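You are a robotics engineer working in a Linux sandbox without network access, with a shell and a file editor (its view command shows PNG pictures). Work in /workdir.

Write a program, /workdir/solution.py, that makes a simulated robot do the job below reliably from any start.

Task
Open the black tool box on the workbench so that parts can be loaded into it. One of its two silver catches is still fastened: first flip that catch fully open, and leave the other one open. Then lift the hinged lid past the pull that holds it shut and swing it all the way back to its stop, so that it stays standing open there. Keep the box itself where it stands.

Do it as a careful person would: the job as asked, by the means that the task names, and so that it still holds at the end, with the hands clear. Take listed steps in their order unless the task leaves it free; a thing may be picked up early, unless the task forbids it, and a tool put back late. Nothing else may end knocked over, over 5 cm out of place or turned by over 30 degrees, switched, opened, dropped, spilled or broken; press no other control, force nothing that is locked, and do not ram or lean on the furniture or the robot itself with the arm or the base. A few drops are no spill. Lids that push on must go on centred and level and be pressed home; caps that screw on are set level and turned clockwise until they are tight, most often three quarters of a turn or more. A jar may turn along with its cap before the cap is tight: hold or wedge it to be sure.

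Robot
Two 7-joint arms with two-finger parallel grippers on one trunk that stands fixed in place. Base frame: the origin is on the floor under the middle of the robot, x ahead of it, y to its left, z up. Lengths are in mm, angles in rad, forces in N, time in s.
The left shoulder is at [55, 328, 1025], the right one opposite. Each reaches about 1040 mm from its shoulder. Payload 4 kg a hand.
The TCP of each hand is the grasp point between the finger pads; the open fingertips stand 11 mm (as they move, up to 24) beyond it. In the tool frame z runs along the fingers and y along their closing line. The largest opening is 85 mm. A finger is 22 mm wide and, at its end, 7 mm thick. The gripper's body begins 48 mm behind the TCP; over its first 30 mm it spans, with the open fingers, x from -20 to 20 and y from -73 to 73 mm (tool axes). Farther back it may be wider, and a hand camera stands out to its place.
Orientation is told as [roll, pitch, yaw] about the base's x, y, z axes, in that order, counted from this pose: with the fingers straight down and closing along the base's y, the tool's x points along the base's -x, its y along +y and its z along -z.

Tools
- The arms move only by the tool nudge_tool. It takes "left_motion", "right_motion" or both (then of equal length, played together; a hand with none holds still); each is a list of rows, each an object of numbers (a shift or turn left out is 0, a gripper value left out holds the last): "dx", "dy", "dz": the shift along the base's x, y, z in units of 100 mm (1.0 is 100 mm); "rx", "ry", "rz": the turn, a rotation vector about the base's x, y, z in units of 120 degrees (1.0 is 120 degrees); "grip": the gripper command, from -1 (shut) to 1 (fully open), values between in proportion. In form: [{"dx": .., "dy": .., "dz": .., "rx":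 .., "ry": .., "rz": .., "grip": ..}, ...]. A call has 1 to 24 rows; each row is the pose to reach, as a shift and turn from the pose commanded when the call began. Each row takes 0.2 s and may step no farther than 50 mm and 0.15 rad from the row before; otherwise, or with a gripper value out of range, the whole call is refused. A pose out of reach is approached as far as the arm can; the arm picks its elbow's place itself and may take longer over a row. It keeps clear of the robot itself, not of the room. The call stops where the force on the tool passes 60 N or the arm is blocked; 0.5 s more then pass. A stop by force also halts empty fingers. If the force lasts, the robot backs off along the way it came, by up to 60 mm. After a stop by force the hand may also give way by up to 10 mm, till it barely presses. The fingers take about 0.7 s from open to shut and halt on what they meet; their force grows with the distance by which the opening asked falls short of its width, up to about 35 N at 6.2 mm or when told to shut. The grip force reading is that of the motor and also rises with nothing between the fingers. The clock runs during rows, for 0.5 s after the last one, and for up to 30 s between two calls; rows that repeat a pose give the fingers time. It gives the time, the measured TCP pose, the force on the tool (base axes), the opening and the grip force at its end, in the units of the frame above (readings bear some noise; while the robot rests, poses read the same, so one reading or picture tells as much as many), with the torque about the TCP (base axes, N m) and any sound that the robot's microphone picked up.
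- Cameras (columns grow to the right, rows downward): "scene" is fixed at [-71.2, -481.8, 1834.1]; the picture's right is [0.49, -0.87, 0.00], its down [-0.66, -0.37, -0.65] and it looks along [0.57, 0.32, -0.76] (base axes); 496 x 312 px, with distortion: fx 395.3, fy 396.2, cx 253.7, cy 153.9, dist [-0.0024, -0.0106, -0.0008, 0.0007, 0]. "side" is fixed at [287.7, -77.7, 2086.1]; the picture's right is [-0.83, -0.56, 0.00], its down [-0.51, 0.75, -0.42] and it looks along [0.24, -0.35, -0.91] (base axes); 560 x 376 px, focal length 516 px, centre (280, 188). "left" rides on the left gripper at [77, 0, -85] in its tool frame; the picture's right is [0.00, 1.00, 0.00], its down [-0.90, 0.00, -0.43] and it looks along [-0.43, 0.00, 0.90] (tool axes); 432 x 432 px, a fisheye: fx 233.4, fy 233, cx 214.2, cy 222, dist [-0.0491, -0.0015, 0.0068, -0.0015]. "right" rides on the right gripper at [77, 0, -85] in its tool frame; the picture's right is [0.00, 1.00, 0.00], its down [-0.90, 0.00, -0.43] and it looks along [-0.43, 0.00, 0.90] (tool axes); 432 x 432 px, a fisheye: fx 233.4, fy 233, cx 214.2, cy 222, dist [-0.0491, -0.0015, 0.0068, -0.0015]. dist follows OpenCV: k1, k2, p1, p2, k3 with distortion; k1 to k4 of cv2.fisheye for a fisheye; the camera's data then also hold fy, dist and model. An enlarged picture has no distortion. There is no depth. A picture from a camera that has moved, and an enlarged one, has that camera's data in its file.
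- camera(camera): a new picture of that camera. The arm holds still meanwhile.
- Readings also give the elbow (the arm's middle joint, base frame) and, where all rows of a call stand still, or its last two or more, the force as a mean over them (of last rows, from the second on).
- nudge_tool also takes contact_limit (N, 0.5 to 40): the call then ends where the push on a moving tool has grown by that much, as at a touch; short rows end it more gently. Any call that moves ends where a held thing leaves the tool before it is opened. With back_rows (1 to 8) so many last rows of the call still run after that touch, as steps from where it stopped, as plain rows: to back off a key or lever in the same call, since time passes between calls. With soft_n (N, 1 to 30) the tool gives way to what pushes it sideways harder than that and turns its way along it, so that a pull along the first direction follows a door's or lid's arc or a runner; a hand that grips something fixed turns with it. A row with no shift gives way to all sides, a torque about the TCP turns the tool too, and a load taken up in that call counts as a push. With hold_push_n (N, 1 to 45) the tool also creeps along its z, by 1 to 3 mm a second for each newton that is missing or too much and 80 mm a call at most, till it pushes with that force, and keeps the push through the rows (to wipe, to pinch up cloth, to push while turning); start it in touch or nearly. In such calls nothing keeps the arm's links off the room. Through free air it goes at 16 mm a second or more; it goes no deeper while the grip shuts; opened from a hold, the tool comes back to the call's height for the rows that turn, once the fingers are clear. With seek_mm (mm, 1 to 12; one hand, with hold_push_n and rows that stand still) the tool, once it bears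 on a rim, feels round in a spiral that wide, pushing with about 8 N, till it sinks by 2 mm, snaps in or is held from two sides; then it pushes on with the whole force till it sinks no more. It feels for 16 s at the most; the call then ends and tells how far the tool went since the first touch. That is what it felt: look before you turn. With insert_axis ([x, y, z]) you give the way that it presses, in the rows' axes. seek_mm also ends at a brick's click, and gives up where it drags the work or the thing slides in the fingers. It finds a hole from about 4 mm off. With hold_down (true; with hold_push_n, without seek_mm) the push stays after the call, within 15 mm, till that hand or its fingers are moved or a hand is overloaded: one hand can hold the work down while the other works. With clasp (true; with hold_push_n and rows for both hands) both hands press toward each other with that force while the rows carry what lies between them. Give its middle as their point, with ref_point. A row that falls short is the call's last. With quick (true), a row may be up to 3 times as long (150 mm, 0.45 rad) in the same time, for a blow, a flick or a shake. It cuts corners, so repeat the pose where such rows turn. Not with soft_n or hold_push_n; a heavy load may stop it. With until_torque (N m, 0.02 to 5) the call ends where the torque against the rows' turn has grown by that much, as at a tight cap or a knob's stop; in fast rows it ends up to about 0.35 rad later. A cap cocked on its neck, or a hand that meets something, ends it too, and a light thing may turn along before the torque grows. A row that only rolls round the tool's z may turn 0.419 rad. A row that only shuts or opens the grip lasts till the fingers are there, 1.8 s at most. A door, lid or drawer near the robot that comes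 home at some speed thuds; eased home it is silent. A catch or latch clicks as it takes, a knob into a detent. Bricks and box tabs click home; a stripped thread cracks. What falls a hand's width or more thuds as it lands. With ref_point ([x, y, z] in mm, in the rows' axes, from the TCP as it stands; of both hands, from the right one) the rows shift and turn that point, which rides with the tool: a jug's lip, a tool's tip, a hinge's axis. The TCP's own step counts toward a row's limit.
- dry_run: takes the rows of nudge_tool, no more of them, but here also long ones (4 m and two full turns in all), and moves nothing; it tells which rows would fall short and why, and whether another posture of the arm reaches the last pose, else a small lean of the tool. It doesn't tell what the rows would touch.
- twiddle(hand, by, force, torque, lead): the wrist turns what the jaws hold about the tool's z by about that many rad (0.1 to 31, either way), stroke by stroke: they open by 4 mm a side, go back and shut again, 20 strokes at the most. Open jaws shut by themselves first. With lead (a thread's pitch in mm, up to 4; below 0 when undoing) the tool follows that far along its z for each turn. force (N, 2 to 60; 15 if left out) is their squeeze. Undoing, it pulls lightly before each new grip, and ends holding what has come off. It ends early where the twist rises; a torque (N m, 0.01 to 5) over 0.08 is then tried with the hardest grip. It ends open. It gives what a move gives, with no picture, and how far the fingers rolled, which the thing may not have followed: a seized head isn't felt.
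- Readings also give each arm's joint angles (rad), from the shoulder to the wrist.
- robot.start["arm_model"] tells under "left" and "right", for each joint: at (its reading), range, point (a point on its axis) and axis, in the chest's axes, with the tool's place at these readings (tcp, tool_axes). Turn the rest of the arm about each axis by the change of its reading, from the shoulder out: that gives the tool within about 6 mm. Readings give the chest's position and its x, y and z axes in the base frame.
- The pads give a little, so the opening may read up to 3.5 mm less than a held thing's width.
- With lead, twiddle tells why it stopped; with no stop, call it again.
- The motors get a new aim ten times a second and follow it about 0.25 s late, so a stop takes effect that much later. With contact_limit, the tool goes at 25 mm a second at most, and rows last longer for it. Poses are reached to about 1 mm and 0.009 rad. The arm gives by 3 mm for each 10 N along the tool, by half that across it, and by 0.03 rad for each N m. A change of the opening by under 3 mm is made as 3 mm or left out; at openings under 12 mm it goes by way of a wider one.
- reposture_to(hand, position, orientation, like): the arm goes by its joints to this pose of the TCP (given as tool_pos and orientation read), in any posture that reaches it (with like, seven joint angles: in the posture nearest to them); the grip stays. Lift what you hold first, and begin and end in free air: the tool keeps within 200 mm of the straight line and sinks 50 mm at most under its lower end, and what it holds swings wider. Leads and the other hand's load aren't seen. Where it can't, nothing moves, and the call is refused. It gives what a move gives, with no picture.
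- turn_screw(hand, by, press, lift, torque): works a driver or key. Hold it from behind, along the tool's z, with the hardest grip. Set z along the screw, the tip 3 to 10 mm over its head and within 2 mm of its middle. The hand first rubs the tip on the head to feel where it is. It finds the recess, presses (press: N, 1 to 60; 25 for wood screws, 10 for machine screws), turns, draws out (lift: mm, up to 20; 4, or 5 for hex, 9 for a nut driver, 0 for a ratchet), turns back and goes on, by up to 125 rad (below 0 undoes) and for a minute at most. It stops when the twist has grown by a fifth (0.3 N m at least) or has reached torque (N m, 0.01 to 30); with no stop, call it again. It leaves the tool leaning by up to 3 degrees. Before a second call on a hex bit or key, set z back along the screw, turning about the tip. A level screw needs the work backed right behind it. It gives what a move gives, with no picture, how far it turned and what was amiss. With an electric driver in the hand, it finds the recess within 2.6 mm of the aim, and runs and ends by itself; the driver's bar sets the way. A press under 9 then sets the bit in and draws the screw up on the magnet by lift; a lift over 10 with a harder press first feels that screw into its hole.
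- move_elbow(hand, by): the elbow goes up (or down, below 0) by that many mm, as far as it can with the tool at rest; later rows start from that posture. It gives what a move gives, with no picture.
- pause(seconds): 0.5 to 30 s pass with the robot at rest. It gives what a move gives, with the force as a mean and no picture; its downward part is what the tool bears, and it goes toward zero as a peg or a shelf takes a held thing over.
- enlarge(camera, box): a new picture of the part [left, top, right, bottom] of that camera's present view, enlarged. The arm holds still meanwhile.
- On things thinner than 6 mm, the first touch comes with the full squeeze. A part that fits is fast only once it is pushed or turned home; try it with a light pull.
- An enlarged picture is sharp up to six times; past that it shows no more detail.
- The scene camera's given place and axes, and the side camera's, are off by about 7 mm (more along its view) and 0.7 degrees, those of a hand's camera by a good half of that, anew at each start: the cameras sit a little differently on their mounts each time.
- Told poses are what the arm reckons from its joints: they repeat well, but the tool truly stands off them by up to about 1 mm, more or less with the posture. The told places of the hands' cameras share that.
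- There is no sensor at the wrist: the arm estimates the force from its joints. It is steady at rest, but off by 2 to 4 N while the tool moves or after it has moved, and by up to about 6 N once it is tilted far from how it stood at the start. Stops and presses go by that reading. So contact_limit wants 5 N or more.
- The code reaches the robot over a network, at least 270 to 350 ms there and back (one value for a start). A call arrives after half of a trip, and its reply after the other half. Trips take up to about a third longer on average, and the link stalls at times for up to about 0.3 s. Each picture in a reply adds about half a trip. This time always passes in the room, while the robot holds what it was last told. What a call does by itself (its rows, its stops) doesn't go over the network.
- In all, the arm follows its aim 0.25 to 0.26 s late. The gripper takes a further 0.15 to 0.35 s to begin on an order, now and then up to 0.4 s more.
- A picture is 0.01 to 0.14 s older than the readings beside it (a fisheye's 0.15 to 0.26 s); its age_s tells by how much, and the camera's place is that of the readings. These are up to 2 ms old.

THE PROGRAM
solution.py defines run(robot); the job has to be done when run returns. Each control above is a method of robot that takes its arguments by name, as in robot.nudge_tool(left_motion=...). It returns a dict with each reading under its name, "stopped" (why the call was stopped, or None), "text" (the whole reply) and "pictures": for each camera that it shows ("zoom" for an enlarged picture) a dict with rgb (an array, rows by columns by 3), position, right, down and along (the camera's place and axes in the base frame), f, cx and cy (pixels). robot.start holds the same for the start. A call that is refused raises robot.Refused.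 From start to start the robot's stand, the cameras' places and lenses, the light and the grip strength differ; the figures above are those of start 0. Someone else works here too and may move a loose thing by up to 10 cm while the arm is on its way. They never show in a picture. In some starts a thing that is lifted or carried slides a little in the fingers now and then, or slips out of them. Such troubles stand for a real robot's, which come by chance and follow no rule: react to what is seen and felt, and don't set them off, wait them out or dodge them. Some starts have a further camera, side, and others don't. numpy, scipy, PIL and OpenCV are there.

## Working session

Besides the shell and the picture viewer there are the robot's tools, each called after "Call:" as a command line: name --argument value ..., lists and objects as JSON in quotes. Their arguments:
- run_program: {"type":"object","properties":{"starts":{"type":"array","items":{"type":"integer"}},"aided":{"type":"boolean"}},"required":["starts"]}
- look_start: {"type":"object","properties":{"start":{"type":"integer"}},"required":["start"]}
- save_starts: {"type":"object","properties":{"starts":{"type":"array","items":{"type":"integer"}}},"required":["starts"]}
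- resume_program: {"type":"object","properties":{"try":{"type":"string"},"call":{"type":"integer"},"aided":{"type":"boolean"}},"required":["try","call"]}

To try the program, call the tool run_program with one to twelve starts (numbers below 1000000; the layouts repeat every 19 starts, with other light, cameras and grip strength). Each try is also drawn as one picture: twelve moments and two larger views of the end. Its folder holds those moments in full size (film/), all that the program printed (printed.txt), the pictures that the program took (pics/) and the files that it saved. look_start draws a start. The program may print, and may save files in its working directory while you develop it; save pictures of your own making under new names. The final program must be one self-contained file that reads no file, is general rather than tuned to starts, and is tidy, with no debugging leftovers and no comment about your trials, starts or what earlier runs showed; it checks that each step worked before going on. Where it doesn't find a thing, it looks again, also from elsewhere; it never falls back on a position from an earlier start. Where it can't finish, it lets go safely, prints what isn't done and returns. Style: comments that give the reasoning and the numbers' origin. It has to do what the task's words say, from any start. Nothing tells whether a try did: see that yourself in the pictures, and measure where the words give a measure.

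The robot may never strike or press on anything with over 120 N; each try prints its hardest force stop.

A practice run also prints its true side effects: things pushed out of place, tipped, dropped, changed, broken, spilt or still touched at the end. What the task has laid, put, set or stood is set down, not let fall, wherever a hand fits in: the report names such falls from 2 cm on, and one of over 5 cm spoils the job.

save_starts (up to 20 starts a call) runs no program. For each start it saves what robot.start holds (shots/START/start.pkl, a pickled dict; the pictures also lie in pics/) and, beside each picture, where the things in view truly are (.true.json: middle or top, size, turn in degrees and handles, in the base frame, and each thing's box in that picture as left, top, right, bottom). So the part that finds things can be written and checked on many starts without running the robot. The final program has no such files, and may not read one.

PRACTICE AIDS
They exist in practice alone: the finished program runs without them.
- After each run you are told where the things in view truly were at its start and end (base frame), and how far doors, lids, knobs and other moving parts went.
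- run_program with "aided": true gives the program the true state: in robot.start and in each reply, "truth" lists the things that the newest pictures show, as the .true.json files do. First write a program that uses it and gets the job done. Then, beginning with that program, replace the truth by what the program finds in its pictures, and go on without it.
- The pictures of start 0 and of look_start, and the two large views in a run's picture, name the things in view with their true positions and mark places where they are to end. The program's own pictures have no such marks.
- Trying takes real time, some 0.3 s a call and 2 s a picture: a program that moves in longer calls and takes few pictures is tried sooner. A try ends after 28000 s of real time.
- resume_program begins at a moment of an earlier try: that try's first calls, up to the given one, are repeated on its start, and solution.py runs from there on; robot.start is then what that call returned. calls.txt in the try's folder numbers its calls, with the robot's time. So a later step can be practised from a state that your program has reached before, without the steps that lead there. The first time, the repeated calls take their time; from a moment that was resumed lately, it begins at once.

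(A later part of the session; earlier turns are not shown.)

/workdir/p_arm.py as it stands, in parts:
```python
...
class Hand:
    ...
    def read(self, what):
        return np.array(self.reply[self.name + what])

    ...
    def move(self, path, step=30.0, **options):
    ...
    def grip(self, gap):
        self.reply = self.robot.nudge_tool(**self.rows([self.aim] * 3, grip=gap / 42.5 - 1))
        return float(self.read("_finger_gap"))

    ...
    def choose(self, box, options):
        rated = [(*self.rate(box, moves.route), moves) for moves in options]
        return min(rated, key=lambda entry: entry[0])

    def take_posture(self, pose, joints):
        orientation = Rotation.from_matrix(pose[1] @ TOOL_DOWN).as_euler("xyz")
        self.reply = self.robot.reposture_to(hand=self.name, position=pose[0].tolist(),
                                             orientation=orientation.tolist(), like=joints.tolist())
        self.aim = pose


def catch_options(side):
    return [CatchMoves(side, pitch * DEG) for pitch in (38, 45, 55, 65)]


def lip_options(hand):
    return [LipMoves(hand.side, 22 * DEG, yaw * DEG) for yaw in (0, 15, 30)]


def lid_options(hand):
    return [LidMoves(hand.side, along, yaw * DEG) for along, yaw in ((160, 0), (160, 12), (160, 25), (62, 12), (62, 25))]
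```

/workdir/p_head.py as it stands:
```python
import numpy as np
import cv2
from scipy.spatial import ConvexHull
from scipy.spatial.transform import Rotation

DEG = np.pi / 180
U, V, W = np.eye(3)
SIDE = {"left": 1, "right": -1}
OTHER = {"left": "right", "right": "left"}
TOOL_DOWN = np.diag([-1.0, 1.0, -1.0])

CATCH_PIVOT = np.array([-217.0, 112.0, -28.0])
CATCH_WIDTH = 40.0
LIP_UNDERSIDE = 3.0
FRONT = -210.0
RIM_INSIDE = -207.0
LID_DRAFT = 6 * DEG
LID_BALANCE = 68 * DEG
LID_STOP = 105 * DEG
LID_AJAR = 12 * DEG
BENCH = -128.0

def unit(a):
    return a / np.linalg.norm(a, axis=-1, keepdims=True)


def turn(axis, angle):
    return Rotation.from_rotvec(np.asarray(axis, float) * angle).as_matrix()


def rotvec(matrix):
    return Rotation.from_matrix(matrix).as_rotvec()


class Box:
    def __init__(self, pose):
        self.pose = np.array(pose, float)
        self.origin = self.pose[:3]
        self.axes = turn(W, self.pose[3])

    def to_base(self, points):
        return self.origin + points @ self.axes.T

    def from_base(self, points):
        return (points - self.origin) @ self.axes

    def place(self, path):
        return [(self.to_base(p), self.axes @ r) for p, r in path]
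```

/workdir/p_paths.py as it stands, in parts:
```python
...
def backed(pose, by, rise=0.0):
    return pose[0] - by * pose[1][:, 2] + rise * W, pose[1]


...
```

```bash
cd /workdir && cat p_arm.py && cat t2.py && cat lib.py && cat mk.sh && cat cam.py mont.py
```

```text
class Kinematics:
    def __init__(self, start, hand):
        model = start["arm_model"][hand]
        chest, axes = np.array(start["chest position"]), np.array(start["chest axes"])
        self.at, self.limits = np.array(model["at"]), np.array(model["range"])
        self.points = chest + np.array(model["point"]) @ axes
        self.axes = unit(np.array(model["axis"]) @ axes)
        self.tcp = chest + np.array(model["tcp"]) @ axes
        self.tool = (np.array(model["tool_axes"]) @ axes).T

    def forward(self, q):
        r = np.tile(np.eye(3), (len(q), 1, 1))
        t = np.zeros((len(q), 3))
        points, axes = [], []
        for i in range(7):
            points.append(r @ self.points[i] + t)
            axes.append(r @ self.axes[i])
            r = r @ turn(self.axes[i], q[:, i, None] - self.at[i])
            t = points[-1] - r @ self.points[i]
        return r @ self.tcp + t, r @ self.tool, np.stack(points, 1), np.stack(axes, 1)

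    def solve(self, pose, q, steps):
        for _ in range(steps):
            tcp, r, points, axes = self.forward(q)
            error = np.hstack([(pose[0] - tcp) / 300, rotvec(pose[1] @ r.transpose(0, 2, 1))])
            jt = np.concatenate([np.cross(axes, tcp[:, None] - points) / 300, axes], 2)
            normal = jt.transpose(0, 2, 1) @ jt + 0.002 * np.eye(6)
            dq = (jt @ np.linalg.solve(normal, error[..., None]))[..., 0]
            dq /= np.maximum(1, np.abs(dq).max(1, keepdims=True) / 0.4)
            q = np.clip(q + dq, *self.limits.T)
        return q, np.linalg.norm(error, axis=1), points


def subdivide(start, path, step, swing):
    poses = []
    for p, r in path:
        shift, spin = p - start[0], rotvec(r @ start[1].T)
        n = int(np.ceil(max(np.linalg.norm(shift) / step, np.linalg.norm(spin) / swing, 1e-6)))
        poses += [(start[0] + shift * k / n, turn(spin, k / n) @ start[1]) for k in range(1, n + 1)]
        start = (p, r)
    return poses


class Hand:
    def __init__(self, robot, name):
        self.robot, self.name, self.side = robot, name, SIDE[name]
        self.kinematics = Kinematics(robot.start, name)
        self.reply = robot.start
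        self.aim = self.pose()

    def read(self, what):
        return np.array(self.reply[self.name + what])

    def pose(self):
        return self.read("_tool_pos"), Rotation.from_euler("xyz", self.read("_orientation")).as_matrix() @ TOOL_DOWN

    def rows(self, poses, **extra):
        rows = []
        for p, r in poses:
            values = np.r_[(p - self.aim[0]) / 100, rotvec(r @ self.aim[1].T) / (120 * DEG)]
            rows.append(dict(zip(("dx", "dy", "dz", "rx", "ry", "rz"), values.tolist()), **extra))
        return {self.name + "_motion": rows}

    def move(self, path, step=30.0, **options):
        poses = subdivide(self.aim, path, step, min(0.12, step / 60))
        for i in range(0, len(poses), 24):
            part = poses[i:i + 24]
            self.reply = self.robot.nudge_tool(**self.rows(part), **options)
            self.aim = part[-1]
            if self.reply["stopped"] or np.linalg.norm(self.pose()[0] - self.aim[0]) > 12:
                self.aim = self.pose()
                return False
        return True

    def grip(self, gap):
        self.reply = self.robot.nudge_tool(**self.rows([self.aim] * 3, grip=gap / 42.5 - 1))
        return float(self.read("_finger_gap"))

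    def rate(self, box, route):
        kin = self.kinematics
        poses = box.place(route)
        poses = poses[:1] + subdivide(poses[0], poses[1:], 40, 0.15)
        seeds = np.random.default_rng(0).uniform(*(0.7 * kin.limits.T), (80, 7))
        first, error, _ = kin.solve(poses[0], seeds, 30)
        first = q = first[error < 0.003]
        if not len(q):
            return np.inf, None
        worst, travel = np.zeros(len(q)), np.zeros(len(q))
        for pose in poses:
            last = q
            q, error, points = kin.solve(pose, q, 4)
            travel += np.abs(q - last).sum(1)
            margin = np.minimum(q - kin.limits[:, 0], kin.limits[:, 1] - q)
            margin[:, 3] = np.minimum(margin[:, 3], q[:, 3] - 0.3)
            cost = 4 * np.exp(-margin / 0.2).sum(1) + np.where(error > 0.01, np.inf, 0)
            shoulder, elbow, wrist = points[:, 1], points[:, 3], points[:, 5]
            cost += np.maximum(0, shoulder[:, 2] + 250 - elbow[:, 2]) / 100
            limb = box.from_base(np.linspace(elbow, wrist, 5))
            room = np.max([-340 - limb[..., 0], 330 - np.abs(limb[..., 1]), limb[..., 2] - BENCH - 240], 0)
            cost += np.maximum(0, 130 - room.min(0)) / 25
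            worst = np.maximum(worst, cost)
        total = worst + 0.15 * travel + 0.15 * np.abs(first - self.read("_joint angles"))[:, :6].sum(1)
        return total.min(), first[total.argmin()]

    def choose(self, box, options):
        rated = [(*self.rate(box, moves.route), moves) for moves in options]
        return min(rated, key=lambda entry: entry[0])

    def take_posture(self, pose, joints):
        orientation = Rotation.from_matrix(pose[1] @ TOOL_DOWN).as_euler("xyz")
        self.reply = self.robot.reposture_to(hand=self.name, position=pose[0].tolist(),
                                             orientation=orientation.tolist(), like=joints.tolist())
        self.aim = pose


def catch_options(side):
    return [CatchMoves(side, pitch * DEG) for pitch in (38, 45, 55, 65)]


def lip_options(hand):
    return [LipMoves(hand.side, 22 * DEG, yaw * DEG) for yaw in (0, 15, 30)]


def lid_options(hand):
    return [LidMoves(hand.side, along, yaw * DEG) for along, yaw in ((160, 0), (160, 12), (160, 25), (62, 12), (62, 25))]
exec(open('p_head.py').read()+open('p_paths.py').read()+open('p_arm.py').read())
import pickle,time
class Rb: pass
for s,pose in ((0,[706,-460,928,0]),(1,[895,174,928,45*DEG]),(2,[931,209,928,45*DEG])):
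    rb=Rb(); rb.start=pickle.load(open(f'shots/{s}/start.pkl','rb')); box=Box(pose)
    for h in ('left','right'):
        H=Hand(rb,h); t=time.time()
        for nm,opts in (('catchR',catch_options(-1)),('catchL',catch_options(1)),('lip',lip_options(H)),('lid',lid_options(H))):
            r=[H.rate(box,o.route) for o in opts]; b=min(r,key=lambda e:e[0])
            print(s,h,nm,np.round([e[0] for e in r],1),None if b[1] is None else np.round(b[1],2),None if b[1] is None else H.kinematics.forward(b[1][None])[2][0,3].round())
        print(round(time.time()-t,1),'s')
import numpy as np, cv2, pickle, json
from scipy.spatial.transform import Rotation as Rot, Slerp
R0=np.diag([-1.,1.,-1.])
def rpy2R(o): return Rot.from_euler('xyz',o).as_matrix()@R0
def R2rpy(R): return Rot.from_matrix(R@R0.T).as_euler('xyz')
def unit(v): v=np.asarray(v,float); return v/np.linalg.norm(v)
def frame(z,x):
    z=unit(z); x=np.asarray(x,float); x=unit(x-z*(x@z)); return np.column_stack([x,np.cross(z,x),z])
def rot(axis,a): return Rot.from_rotvec(unit(axis)*a).as_matrix()
UP=np.array([0,0,1.])
class Arm:
    def __init__(s,robot,hand):
        s.robot=robot; s.hand=hand; s.r=robot.start; s.sync()
    def sync(s):
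        s.p=np.array(s.r[s.hand+'_tool_pos']); s.R=rpy2R(s.r[s.hand+'_orientation'])
    def pos(s): return np.array(s.r[s.hand+'_tool_pos'])
    def force(s): return np.array(s.r[s.hand+'_force'])
    def rows(s,poses,grip=None):
        out=[]
        for p,R in poses:
            d=(p-s.p)/100; w=Rot.from_matrix(R@s.R.T).as_rotvec()/np.radians(120)
            row=dict(dx=d[0],dy=d[1],dz=d[2],rx=w[0],ry=w[1],rz=w[2])
            if grip is not None: row['grip']=grip
            out.append({k:float(v) for k,v in row.items()})
        return out
    def play(s,poses,grip=None,**kw):
        for i in range(0,len(poses),24):
            ch=poses[i:i+24]
            s.r=s.robot.nudge_tool(**{s.hand+'_motion':s.rows(ch,grip)},**kw)
            s.p,s.R=ch[-1]
            if s.r['stopped']:
                s.sync(); break
        return s.r
    def line(s,p,R=None,step=40,turn=.13):
        R=s.R if R is None else R; p=np.asarray(p,float)
        w=Rot.from_matrix(R@s.R.T).as_rotvec()
        n=max(1,int(np.ceil(max(np.linalg.norm(p-s.p)/step,np.linalg.norm(w)/turn))))
        return [(s.p+(p-s.p)*k/n,Rot.from_rotvec(w*k/n).as_matrix()@s.R) for k in range(1,n+1)]
    def go(s,p,R=None,grip=None,step=40,turn=.13,**kw):
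        return s.play(s.line(p,R,step,turn),grip,**kw)
    def say(s,tag=''):
        r=s.r;h=s.hand
        print(tag,'t',r['time_s'],'pos',r[h+'_tool_pos'],'err',np.round(s.pos()-s.p,1),'F',r[h+'_force'],'T',r[h+'_wrist_torque'],'gap',r[h+'_finger_gap'],'q',r[h+'_joint angles'],'el',r[h+'_elbow'],'stop',r['stopped'])
def savepic(name,pic):
    cv2.imwrite(name+'.png',pic['rgb'][:,:,::-1]); pickle.dump(pic,open(name+'.pkl','wb'))
def truth(r):
    t=r['truth']
    if isinstance(t,dict): t=t.get('things',t)
    return {x['name']:x for x in t}
def state(r):
    T=truth(r)
    return {k[9:]:(v.get('now'),v['centre'],v.get('pivot'),v.get('yaw'),v.get('tilt')) for k,v in T.items() if k.startswith('tool box')}
def boxframe(r):
    L=truth(r)['tool box lid']; v=unit(L['axis']); u=np.cross(v,UP)
    return np.array(L['pivot'],float),u,v
def brief(r):
    T=truth(r); o=''
    for k,n in (('tool box right catch','C'),('tool box left catch','LC'),('tool box lid','L')):
        if k in T: o+=f" {n}={T[k]['now']}"
    if 'tool box lid' in T: L=T['tool box lid']; o+=f" hinge={np.array(L['pivot']).astype(int)} ax={L['axis']}"
    if 'tool box right catch' in T: o+=f" piv={np.array(T['tool box right catch']['pivot']).astype(int)}"
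    o+=' '.join(l for l in r['text'].split('\n') if any(w in l for w in('sound','click','thud','heard')))
    return o
def log(A,tag,B):
    r=A.r;h=A.hand
    print(tag,'err',np.round((A.pos()-A.p)@B,1),'F',np.round(A.force()@B,1),'T',np.round(np.array(r[h+'_wrist_torque'])@B,2),'gap',r[h+'_finger_gap'],brief(r) if 'truth' in r else '',r['stopped'] or '')
def posture(K,p,R,seed=0):
    rng=np.random.default_rng(seed); best=None
    for i in range(40):
        q0=rng.uniform(K.rng[:,0],K.rng[:,1])*.7
        q,e=K.ik(p,R,q0)
        if e>2e-3: continue
        P=K.fk(q)[2]
        m=np.minimum(q-K.rng[:,0],K.rng[:,1]-q)
        sc=P[3][2]/300-np.sum(np.exp(-m/.5))*2-.1*np.abs(q-K.at)[:6].sum()
        if best is None or sc>best[0]: best=(sc,q)
    return None if best is None else best[1]
def repost(A,K,p,R):
    q=posture(K,p,R); print('posture',np.round(q,2))
    A.r=A.robot.reposture_to(hand=A.hand,position=[float(a) for a in p],orientation=[float(a) for a in R2rpy(R)],like=[float(a) for a in q]); A.p,A.R=np.array(p),R; A.say('repost')
def lidaxes(u,th): return -u*np.cos(th)+UP*np.sin(th), u*np.sin(th)+UP*np.cos(th)
def toolR(u,v,ph,yaw,side):
    z0=u*np.cos(ph)-UP*np.sin(ph); up=np.cross(z0,v)
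    z=rot(up,yaw)@z0
    return frame(z,side*np.cross(up,z)),z,up
#!/bin/bash
(cat lib.py; tail -n +2 kin.py; cat) > solution.py
import numpy as np, cv2, json
def load(base):
    c=json.load(open(base+'.json')); 
    for k in ('position','right','down','along'): c[k]=np.array(c[k],float)
    c['rgb']=cv2.imread(base+'.png')[:,:,::-1].copy(); return c
def project(pic,P):
    P=np.asarray(P,float); d=P-pic['position']
    x,y,z=d@pic['right'],d@pic['down'],d@pic['along']
    k=pic.get('dist')
    if pic.get('model')=='fisheye':
        r=np.hypot(x,y)+1e-9; t=np.arctan2(r,z); t2=t*t
        s=t*(1+t2*(k[0]+t2*(k[1]+t2*(k[2]+t2*k[3]))))/r
        a,b=x*s,y*s
    else:
        a,b=x/z,y/z
        if k is not None:
            r2=a*a+b*b; g=1+r2*(k[0]+r2*(k[1]+r2*k[4]))
            a,b=a*g+2*k[2]*a*b+k[3]*(r2+2*a*a), b*g+k[2]*(r2+2*b*b)+2*k[3]*a*b
    return np.stack([pic['cx']+pic['f']*a,pic['cy']+pic.get('fy',pic['f'])*b],-1)
def rect(pic,o,ea,eb,ra,rb,s):
    a=np.arange(ra[0],ra[1],1/s); b=np.arange(rb[0],rb[1],1/s)
    P=np.array(o)+a[None,:,None]*np.array(ea)+b[:,None,None]*np.array(eb)
    uv=project(pic,P).astype(np.float32)
    return cv2.remap(pic['rgb'],uv[...,0],uv[...,1],cv2.INTER_CUBIC)
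def grid(im,ra,rb,s,step=10,lab=lambda a:a,labb=lambda b:b):
    im=im.copy()
    for a in range(int(np.ceil(ra[0]/step))*step,ra[1],step):
        x=int((a-ra[0])*s); cv2.line(im,(x,0),(x,8),(0,255,0),1); 
        if a%(2*step)==0: cv2.putText(im,str(lab(a)),(x-12,20),0,.35,(0,255,0),1)
        for b in range(int(np.ceil(rb[0]/step))*step,rb[1],step): cv2.circle(im,(x,int((b-rb[0])*s)),1,(0,255,0),-1)
    for b in range(int(np.ceil(rb[0]/step))*step,rb[1],step):
        y=int((b-rb[0])*s); cv2.putText(im,str(labb(b)),(0,y+4),0,.35,(0,255,0),1)
    return im
import cv2,numpy as np,sys
def mont(ims,cols,out,scale=1,labels=None):
    h=max(i.shape[0] for i in ims);w=max(i.shape[1] for i in ims)
    rows=(len(ims)+cols-1)//cols
    M=np.zeros((rows*h,cols*w,3),np.uint8)
    for k,i in enumerate(ims):
        i=i.copy()
        if i.ndim==2: i=cv2.cvtColor(i,cv2.COLOR_GRAY2BGR)
        if labels: cv2.putText(i,str(labels[k]),(5,18),0,0.6,(0,255,255),2)
        M[k//cols*h:k//cols*h+i.shape[0],k%cols*w:k%cols*w+i.shape[1]]=i
    if scale!=1: M=cv2.resize(M,None,fx=scale,fy=scale,interpolation=cv2.INTER_CUBIC if scale>1 else cv2.INTER_AREA)
    cv2.imwrite(out,M)
```

```bash
cd /workdir && ls runs runs/* | head -80; cat solution.py | tail -60; cat shots/0/pics/000_scene.true.json | head -c 5000; ls shots/0/pics
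```

```text
runs:
002_start0
003_start0
004_start2
005_start2
006_start2
007_start2

runs/002_start0:
calls.txt
film
film.png
pics
printed.txt
solution.py

runs/003_start0:
calls.txt
film
film.png
pics
printed.txt
solution.py

runs/004_start2:
calls.txt
film
film.png
pics
printed.txt
solution.py

runs/005_start2:
calls.txt
film
film.png
pics
printed.txt
solution.py

runs/006_start2:
calls.txt
film
film.png
pics
printed.txt
solution.py

runs/007_start2:
calls.txt
film
film.png
printed.txt
solution.py
    o+=' '.join(l for l in r['text'].split('\n') if any(w in l for w in('sound','click','thud','heard')))
    return o
def log(A,tag,B):
    r=A.r;h=A.hand
    print(tag,'err',np.round((A.pos()-A.p)@B,1),'F',np.round(A.force()@B,1),'T',np.round(np.array(r[h+'_wrist_torque'])@B,2),'gap',r[h+'_finger_gap'],brief(r) if 'truth' in r else '',r['stopped'] or '')
def posture(K,p,R,seed=0):
    rng=np.random.default_rng(seed); best=None
    for i in range(40):
        q0=rng.uniform(K.rng[:,0],K.rng[:,1])*.7
        q,e=K.ik(p,R,q0)
        if e>2e-3: continue
        P=K.fk(q)[2]
        m=np.minimum(q-K.rng[:,0],K.rng[:,1]-q)
        sc=P[3][2]/300-np.sum(np.exp(-m/.5))*2-.1*np.abs(q-K.at)[:6].sum()
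        if best is None or sc>best[0]: best=(sc,q)
    return None if best is None else best[1]
def repost(A,K,p,R):
    q=posture(K,p,R); print('posture',np.round(q,2))
    A.r=A.robot.reposture_to(hand=A.hand,position=[float(a) for a in p],orientation=[float(a) for a in R2rpy(R)],like=[float(a) for a in q]); A.p,A.R=np.array(p),R; A.say('repost')
def lidaxes(u,th): return -u*np.cos(th)+UP*np.sin(th), u*np.sin(th)+UP*np.cos(th)
def toolR(u,v,ph,yaw,side):
    z0=u*np.cos(ph)-UP*np.sin(ph); up=np.cross(z0,v)
    z=rot(up,yaw)@z0
    return frame(z,side*np.cross(up,z)),z,up
class Kin:
    def __init__(s,start,hand):
        m=start['arm_model'][hand]; s.at=np.array(m['at']); s.rng=np.array(m['range'])
        s.pt=np.array(m['point'])+np.array(start['chest position']); s.ax=np.array([unit(a) for a in m['axis']])
        s.tcp=np.array(m['tcp'])+np.array(start['chest position']); s.R=np.array(m['tool_axes']).T
    def fk(s,q):
        Rs=Rot.from_rotvec(s.ax*(q-s.at)[:,None]).as_matrix()
        R=np.eye(3); t=np.zeros(3); P=[];Ax=[]
        for i in range(7):
            P.append(R@s.pt[i]+t); Ax.append(R@s.ax[i])
            t=t+R@(s.pt[i]-Rs[i]@s.pt[i]); R=R@Rs[i]
        return R@s.tcp+t,R@s.R,np.array(P),np.array(Ax)
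    def ik(s,p,R,q,n=60):
        q=np.array(q,float)
        for i in range(n):
            t,Rt,P,Ax=s.fk(q)
            e=np.r_[(p-t)/300,Rot.from_matrix(R@Rt.T).as_rotvec()]
            if np.linalg.norm(e)<1e-3: break
            J=np.vstack([np.cross(Ax,t-P).T/300,Ax.T])
            dq=J.T@np.linalg.solve(J@J.T+.003*np.eye(6),e)
            q=np.clip(q+dq*min(1,.3/np.abs(dq).max()),s.rng[:,0],s.rng[:,1])
        return q,np.linalg.norm(e)
def run(robot):
    A=Arm(robot,'left')
    H,u,v=boxframe(robot.start); B=np.column_stack([u,v,UP]); log(A,'start',B)
    D=np.radians
    def pose(th,ph,yaw,a,b,d,w=0,off=0):
        f,n=lidaxes(u,D(th)); R,z,up=toolR(u,v,D(ph),D(yaw),1)
        return H+a*f+b*n+w*v+(d-11)*z+(42.5-off)*up,R
    A.go(*pose(50,10,-20,207,0,20),step=4); log(A,50,B)
    for th in (56,59,61,63,65,67,69,70,71,72,73,74):
        A.go(*pose(th,8,-20,207,0,20),step=3); log(A,th,B)
        A.go(*pose(th-4,8,-20,207,0,20),step=8); 
        A.r=robot.pause(seconds=3); log(A,'   back',B)
        if truth(A.r)['tool box lid']['now']>90: break
    print(A.r['text'][-300:])
{"time_s": 0.0, "things": [{"name": "tool box right catch", "centre": [489.0, -572.0, 953.0], "handles": [[482.0, -572.0, 951.0]], "moves": "turns", "axis": [0.0, -1.0, 0.0], "pivot": [489.0, -572.0, 900.0], "now": -0.0, "shut_open": [0.0, 90.0], "box": [382, 226, 411, 257]}, {"name": "tool box lid", "centre": [599.0, -460.0, 970.0], "handles": [[493.0, -460.0, 934.0]], "moves": "turns", "axis": [0.0, 1.0, 0.0], "pivot": [706.0, -460.0, 928.0], "now": -0.0, "shut_open": [0.0, 105.0], "box": [303, 141, 452, 259]}, {"name": "glue bottle cap", "centre": [410.0, 350.0, 960.0], "size": [32.0, 32.0, 42.0], "yaw": 90.0, "tilt": 0, "foot_top_z": [939.0, 981.0], "box": [85, 124, 97, 138]}, {"name": "wood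 glue bottle", "centre": [410.0, 350.0, 875.0], "size": [54.0, 54.0, 150.0], "yaw": 90.0, "tilt": 0, "foot_top_z": [800.0, 950.0], "box": [86, 133, 113, 167]}, {"name": "wood scrap", "centre": [454.0, 228.0, 808.0], "size": [20.0, 16.0, 8.0], "yaw": 150.0, "tilt": 0, "foot_top_z": [804.0, 812.0]}, {"name": "steel parts dish", "centre": [470.0, 215.0, 816.0], "size": [116.0, 113.0, 31.0], "yaw": 180.0, "tilt": 0, "foot_top_z": [800.0, 831.0]}, {"name": "wood scrap", "centre": [488.0, 227.0, 808.0], "size": [26.0, 14.0, 8.0], "yaw": -160.0, "tilt": 0, "foot_top_z": [804.0, 812.0]}, {"name": "wood scrap", "centre": [455.0, 200.0, 808.0], "size": [22.0, 12.0, 8.0], "yaw": -175.0, "tilt": 0, "foot_top_z": [804.0, 812.0]}, {"name": "glue dish", "centre": [540.0, 330.0, 813.0], "size": [80.0, 78.0, 27.0], "yaw": 180.0, "tilt": 0, "foot_top_z": [800.0, 827.0], "box": [122, 126, 145, 146]}, {"name": "wood scrap", "centre": [484.0, 199.0, 809.0], "size": [18.0, 12.0, 10.0], "yaw": -105.0, "tilt": 0, "foot_top_z": [804.0, 814.0]}, {"name": "hand brush", "centre": [525.0, 100.0, 839.0], "size": [284.0, 36.0, 78.0], "yaw": 180.0, "tilt": 0, "foot_top_z": [800.0, 878.0], "handles": [[610.0, 100.0, 863.0]], "box": [154, 177, 175, 192]}, {"name": "tool box left catch", "centre": [436.0, -348.0, 901.0], "handles": [[438.0, -348.0, 893.0]], "moves": "turns", "axis": [0.0, -1.0, 0.0], "pivot": [489.0, -348.0, 900.0], "now": 90.0, "shut_open": [0.0, 90.0], "box": [290, 212, 314, 245]}, {"name": "glue cup", "centre": [615.0, 370.0, 825.0], "size": [64.0, 62.0, 50.0], "yaw": 180.0, "tilt": 0, "foot_top_z": [800.0, 850.0], "box": [128, 106, 146, 127]}, {"name": "drill direction switch", "centre": [474.0, -44.0, 964.0], "moves": "slides", "axis": [0.0, -1.0, 0.0], "now": 4.0, "shut_open": [-4.0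, 4.0]}, {"name": "cordless drill", "centre": [481.0, -40.0, 936.0], "size": [146.0, 72.0, 179.0], "yaw": 0.0, "tilt": 180, "foot_top_z": [846.0, 1025.0], "box": [191, 167, 232, 201]}, {"name": "drill trigger", "centre": [502.0, -40.0, 952.0], "moves": "slides", "axis": [-1.0, 0.0, 0.0], "now": -0.0, "shut_open": [0.0, 9.0]}]}000_left.json
000_left.png
000_left.true.json
000_right.json
000_right.png
000_right.true.json
000_scene.json
000_scene.png
000_scene.true.json
000_side.json
000_side.png
000_side.true.json
```

View /workdir/start0/pics/000_side.png

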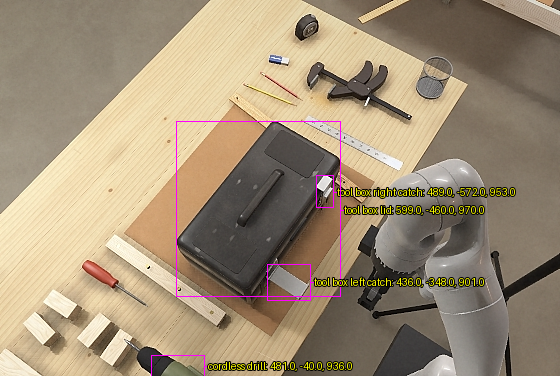

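```bash
cd /workdir && cat > p_aided.py <<'E'

import pickle
def things(r):
    t = r['truth']
    if isinstance(t, dict): t = t.get('things', t)
    return {x['name']: x for x in t}
def true_box(r):
    L = things(r)['tool box lid']; a = L['axis']
    return Box([*L['pivot'], np.arctan2(-a[0], a[1])])
def note(h, tag, box):
    r = h.reply; T = things(r); o = ''
    for k, n in (('tool box right catch', 'C'), ('tool box left catch', 'LC'), ('tool box lid', 'L')):
        if k in T: o += f" {n}={T[k]['now']}"
    if 'tool box lid' in T:
        b = true_box(r); o += f" moved={np.round(box.from_base(b.origin),1)} yaw={(b.pose[3]-box.pose[3])/DEG:.1f}"
    o += ' '.join(l for l in r['text'].split('\n') if any(w in l for w in ('sound', 'click', 'thud', 'heard')))
    print(tag, h.name, 't', r['time_s'], 'err', np.round((h.pose()[0]-h.aim[0]) @ box.axes, 1), 'F', np.round(h.read('_force') @ box.axes, 1), 'gap', h.read('_finger_gap'), o, r['stopped'] or '')
DUMP = []
def snap(robot, tag, *cams):
    for c in cams:
        r = robot.camera(camera=c)
        DUMP.append(dict(tag=tag, cam=c, reply={k: v for k, v in r.items()}))
    pickle.dump(DUMP, open('dump.pkl', 'wb'))

def run(robot):
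    hands = {n: Hand(robot, n) for n in SIDE}
    DUMP.append(dict(tag='start', cam=None, reply=robot.start))
    box = box0 = true_box(robot.start)
    for h in hands.values():
        p, r = h.aim
        h.move([(np.r_[p[:2], max(p[2], 1250)], r)])
    rated = [(*h.choose(box, catch_options(-1)), h) for h in hands.values()]
    cost, q, m, h = min(rated, key=lambda e: e[0])
    print('catch', h.name, cost)
    go = lambda h, *path, **k: h.move(box.place(path), **k)
    h.take_posture(box.place([m.far])[0], q); note(h, 'far', box0); snap(robot, 'catch_far', h.name, 'scene')
    go(h, m.mid); snap(robot, 'catch_mid', h.name)
    go(h, m.near); snap(robot, 'catch_near', h.name)
    h.grip(60)
    go(h, m.grasp, step=8); note(h, 'grasp', box0)
    h.grip(0); note(h, 'pinch', box0)
    go(h, *m.arc, step=8); note(h, 'arc', box0)
    h.grip(66); go(h, m.clear, step=10); h.grip(85); note(h, 'clear', box0); snap(robot, 'catch_clear', h.name)
    go(h, m.mid); snap(robot, 'catch_after_mid', h.name)
    go(h, m.far); snap(robot, 'catch_after_far', h.name, 'scene')
    lips = {n: h.choose(box, lip_options(h)) for n, h in hands.items()}
    lids = {n: h.choose(box, lid_options(h)) for n, h in hands.items()}
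    n = min(SIDE, key=lambda n: lips[n][0] + lids[OTHER[n]][0])
    lifter, carrier = hands[n], hands[OTHER[n]]
    (c1, q1, lip), (c2, q2, lid) = lips[n], lids[OTHER[n]]
    print('lifter', n, c1, 'carrier', c2, lid.along, lid.yaw)
    order = [(carrier, lid.far, q2), (lifter, lip.far, q1)]
    if h is lifter: order.reverse()
    for g, pose, q in order:
        g.take_posture(box.place([pose])[0], q); note(g, 'far', box0)
    snap(robot, 'lid_far', carrier.name, 'scene'); snap(robot, 'lip_far', lifter.name)
    box = true_box(lifter.reply)
    go(carrier, lid.near); snap(robot, 'lid_near_shut', carrier.name); go(carrier, lid.far)
    go(lifter, lip.mid); snap(robot, 'lip_mid', lifter.name)
    go(lifter, lip.near); snap(robot, 'lip_near', lifter.name)
    lifter.grip(0)
    go(lifter, lip.under, step=5); note(lifter, 'under', box0)
    go(lifter, *lip.arc, step=4); note(lifter, 'ajar', box0)
    snap(robot, 'ajar', lifter.name, carrier.name, 'scene')
    go(carrier, lid.near); note(carrier, 'near', box0); snap(robot, 'ajar_near', carrier.name)
    go(carrier, lid.inside, step=8); note(carrier, 'inside', box0)
    go(carrier, *lid.take, step=4); note(carrier, 'take', box0)
    go(lifter, lip.clear, step=10); go(lifter, lip.park); lifter.grip(85); note(lifter, 'park', box0)
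    snap(robot, 'taken', lifter.name, carrier.name)
    for k in range(0, len(lid.swing), 6):
        go(carrier, *lid.swing[k:k+6], step=8); note(carrier, 'swing', box0)
    go(carrier, backed(lid.swing[-1], 12, -25), step=5); note(carrier, 'free', box0)
    snap(robot, 'balance', lifter.name, carrier.name, 'scene')
    go(carrier, backed(lid.arc[0], 20), lid.arc[0], step=8); note(carrier, 'astride', box0)
    snap(robot, 'astride', carrier.name)
    carrier.grip(20); note(carrier, 'g20', box0); carrier.grip(0); note(carrier, 'pinch', box0)
    for k in range(0, 24, 6):
        go(carrier, *lid.arc[k:k+6], step=8); note(carrier, 'carry', box0)
    carrier.grip(40); note(carrier, 'released', box0)
    go(carrier, lid.clear, step=15); carrier.grip(85); note(carrier, 'clear', box0)
    snap(robot, 'end', lifter.name, carrier.name, 'scene')
E
cat p_head.py p_paths.py p_arm.py p_aided.py > solution.py
```

```text
(no output)
```

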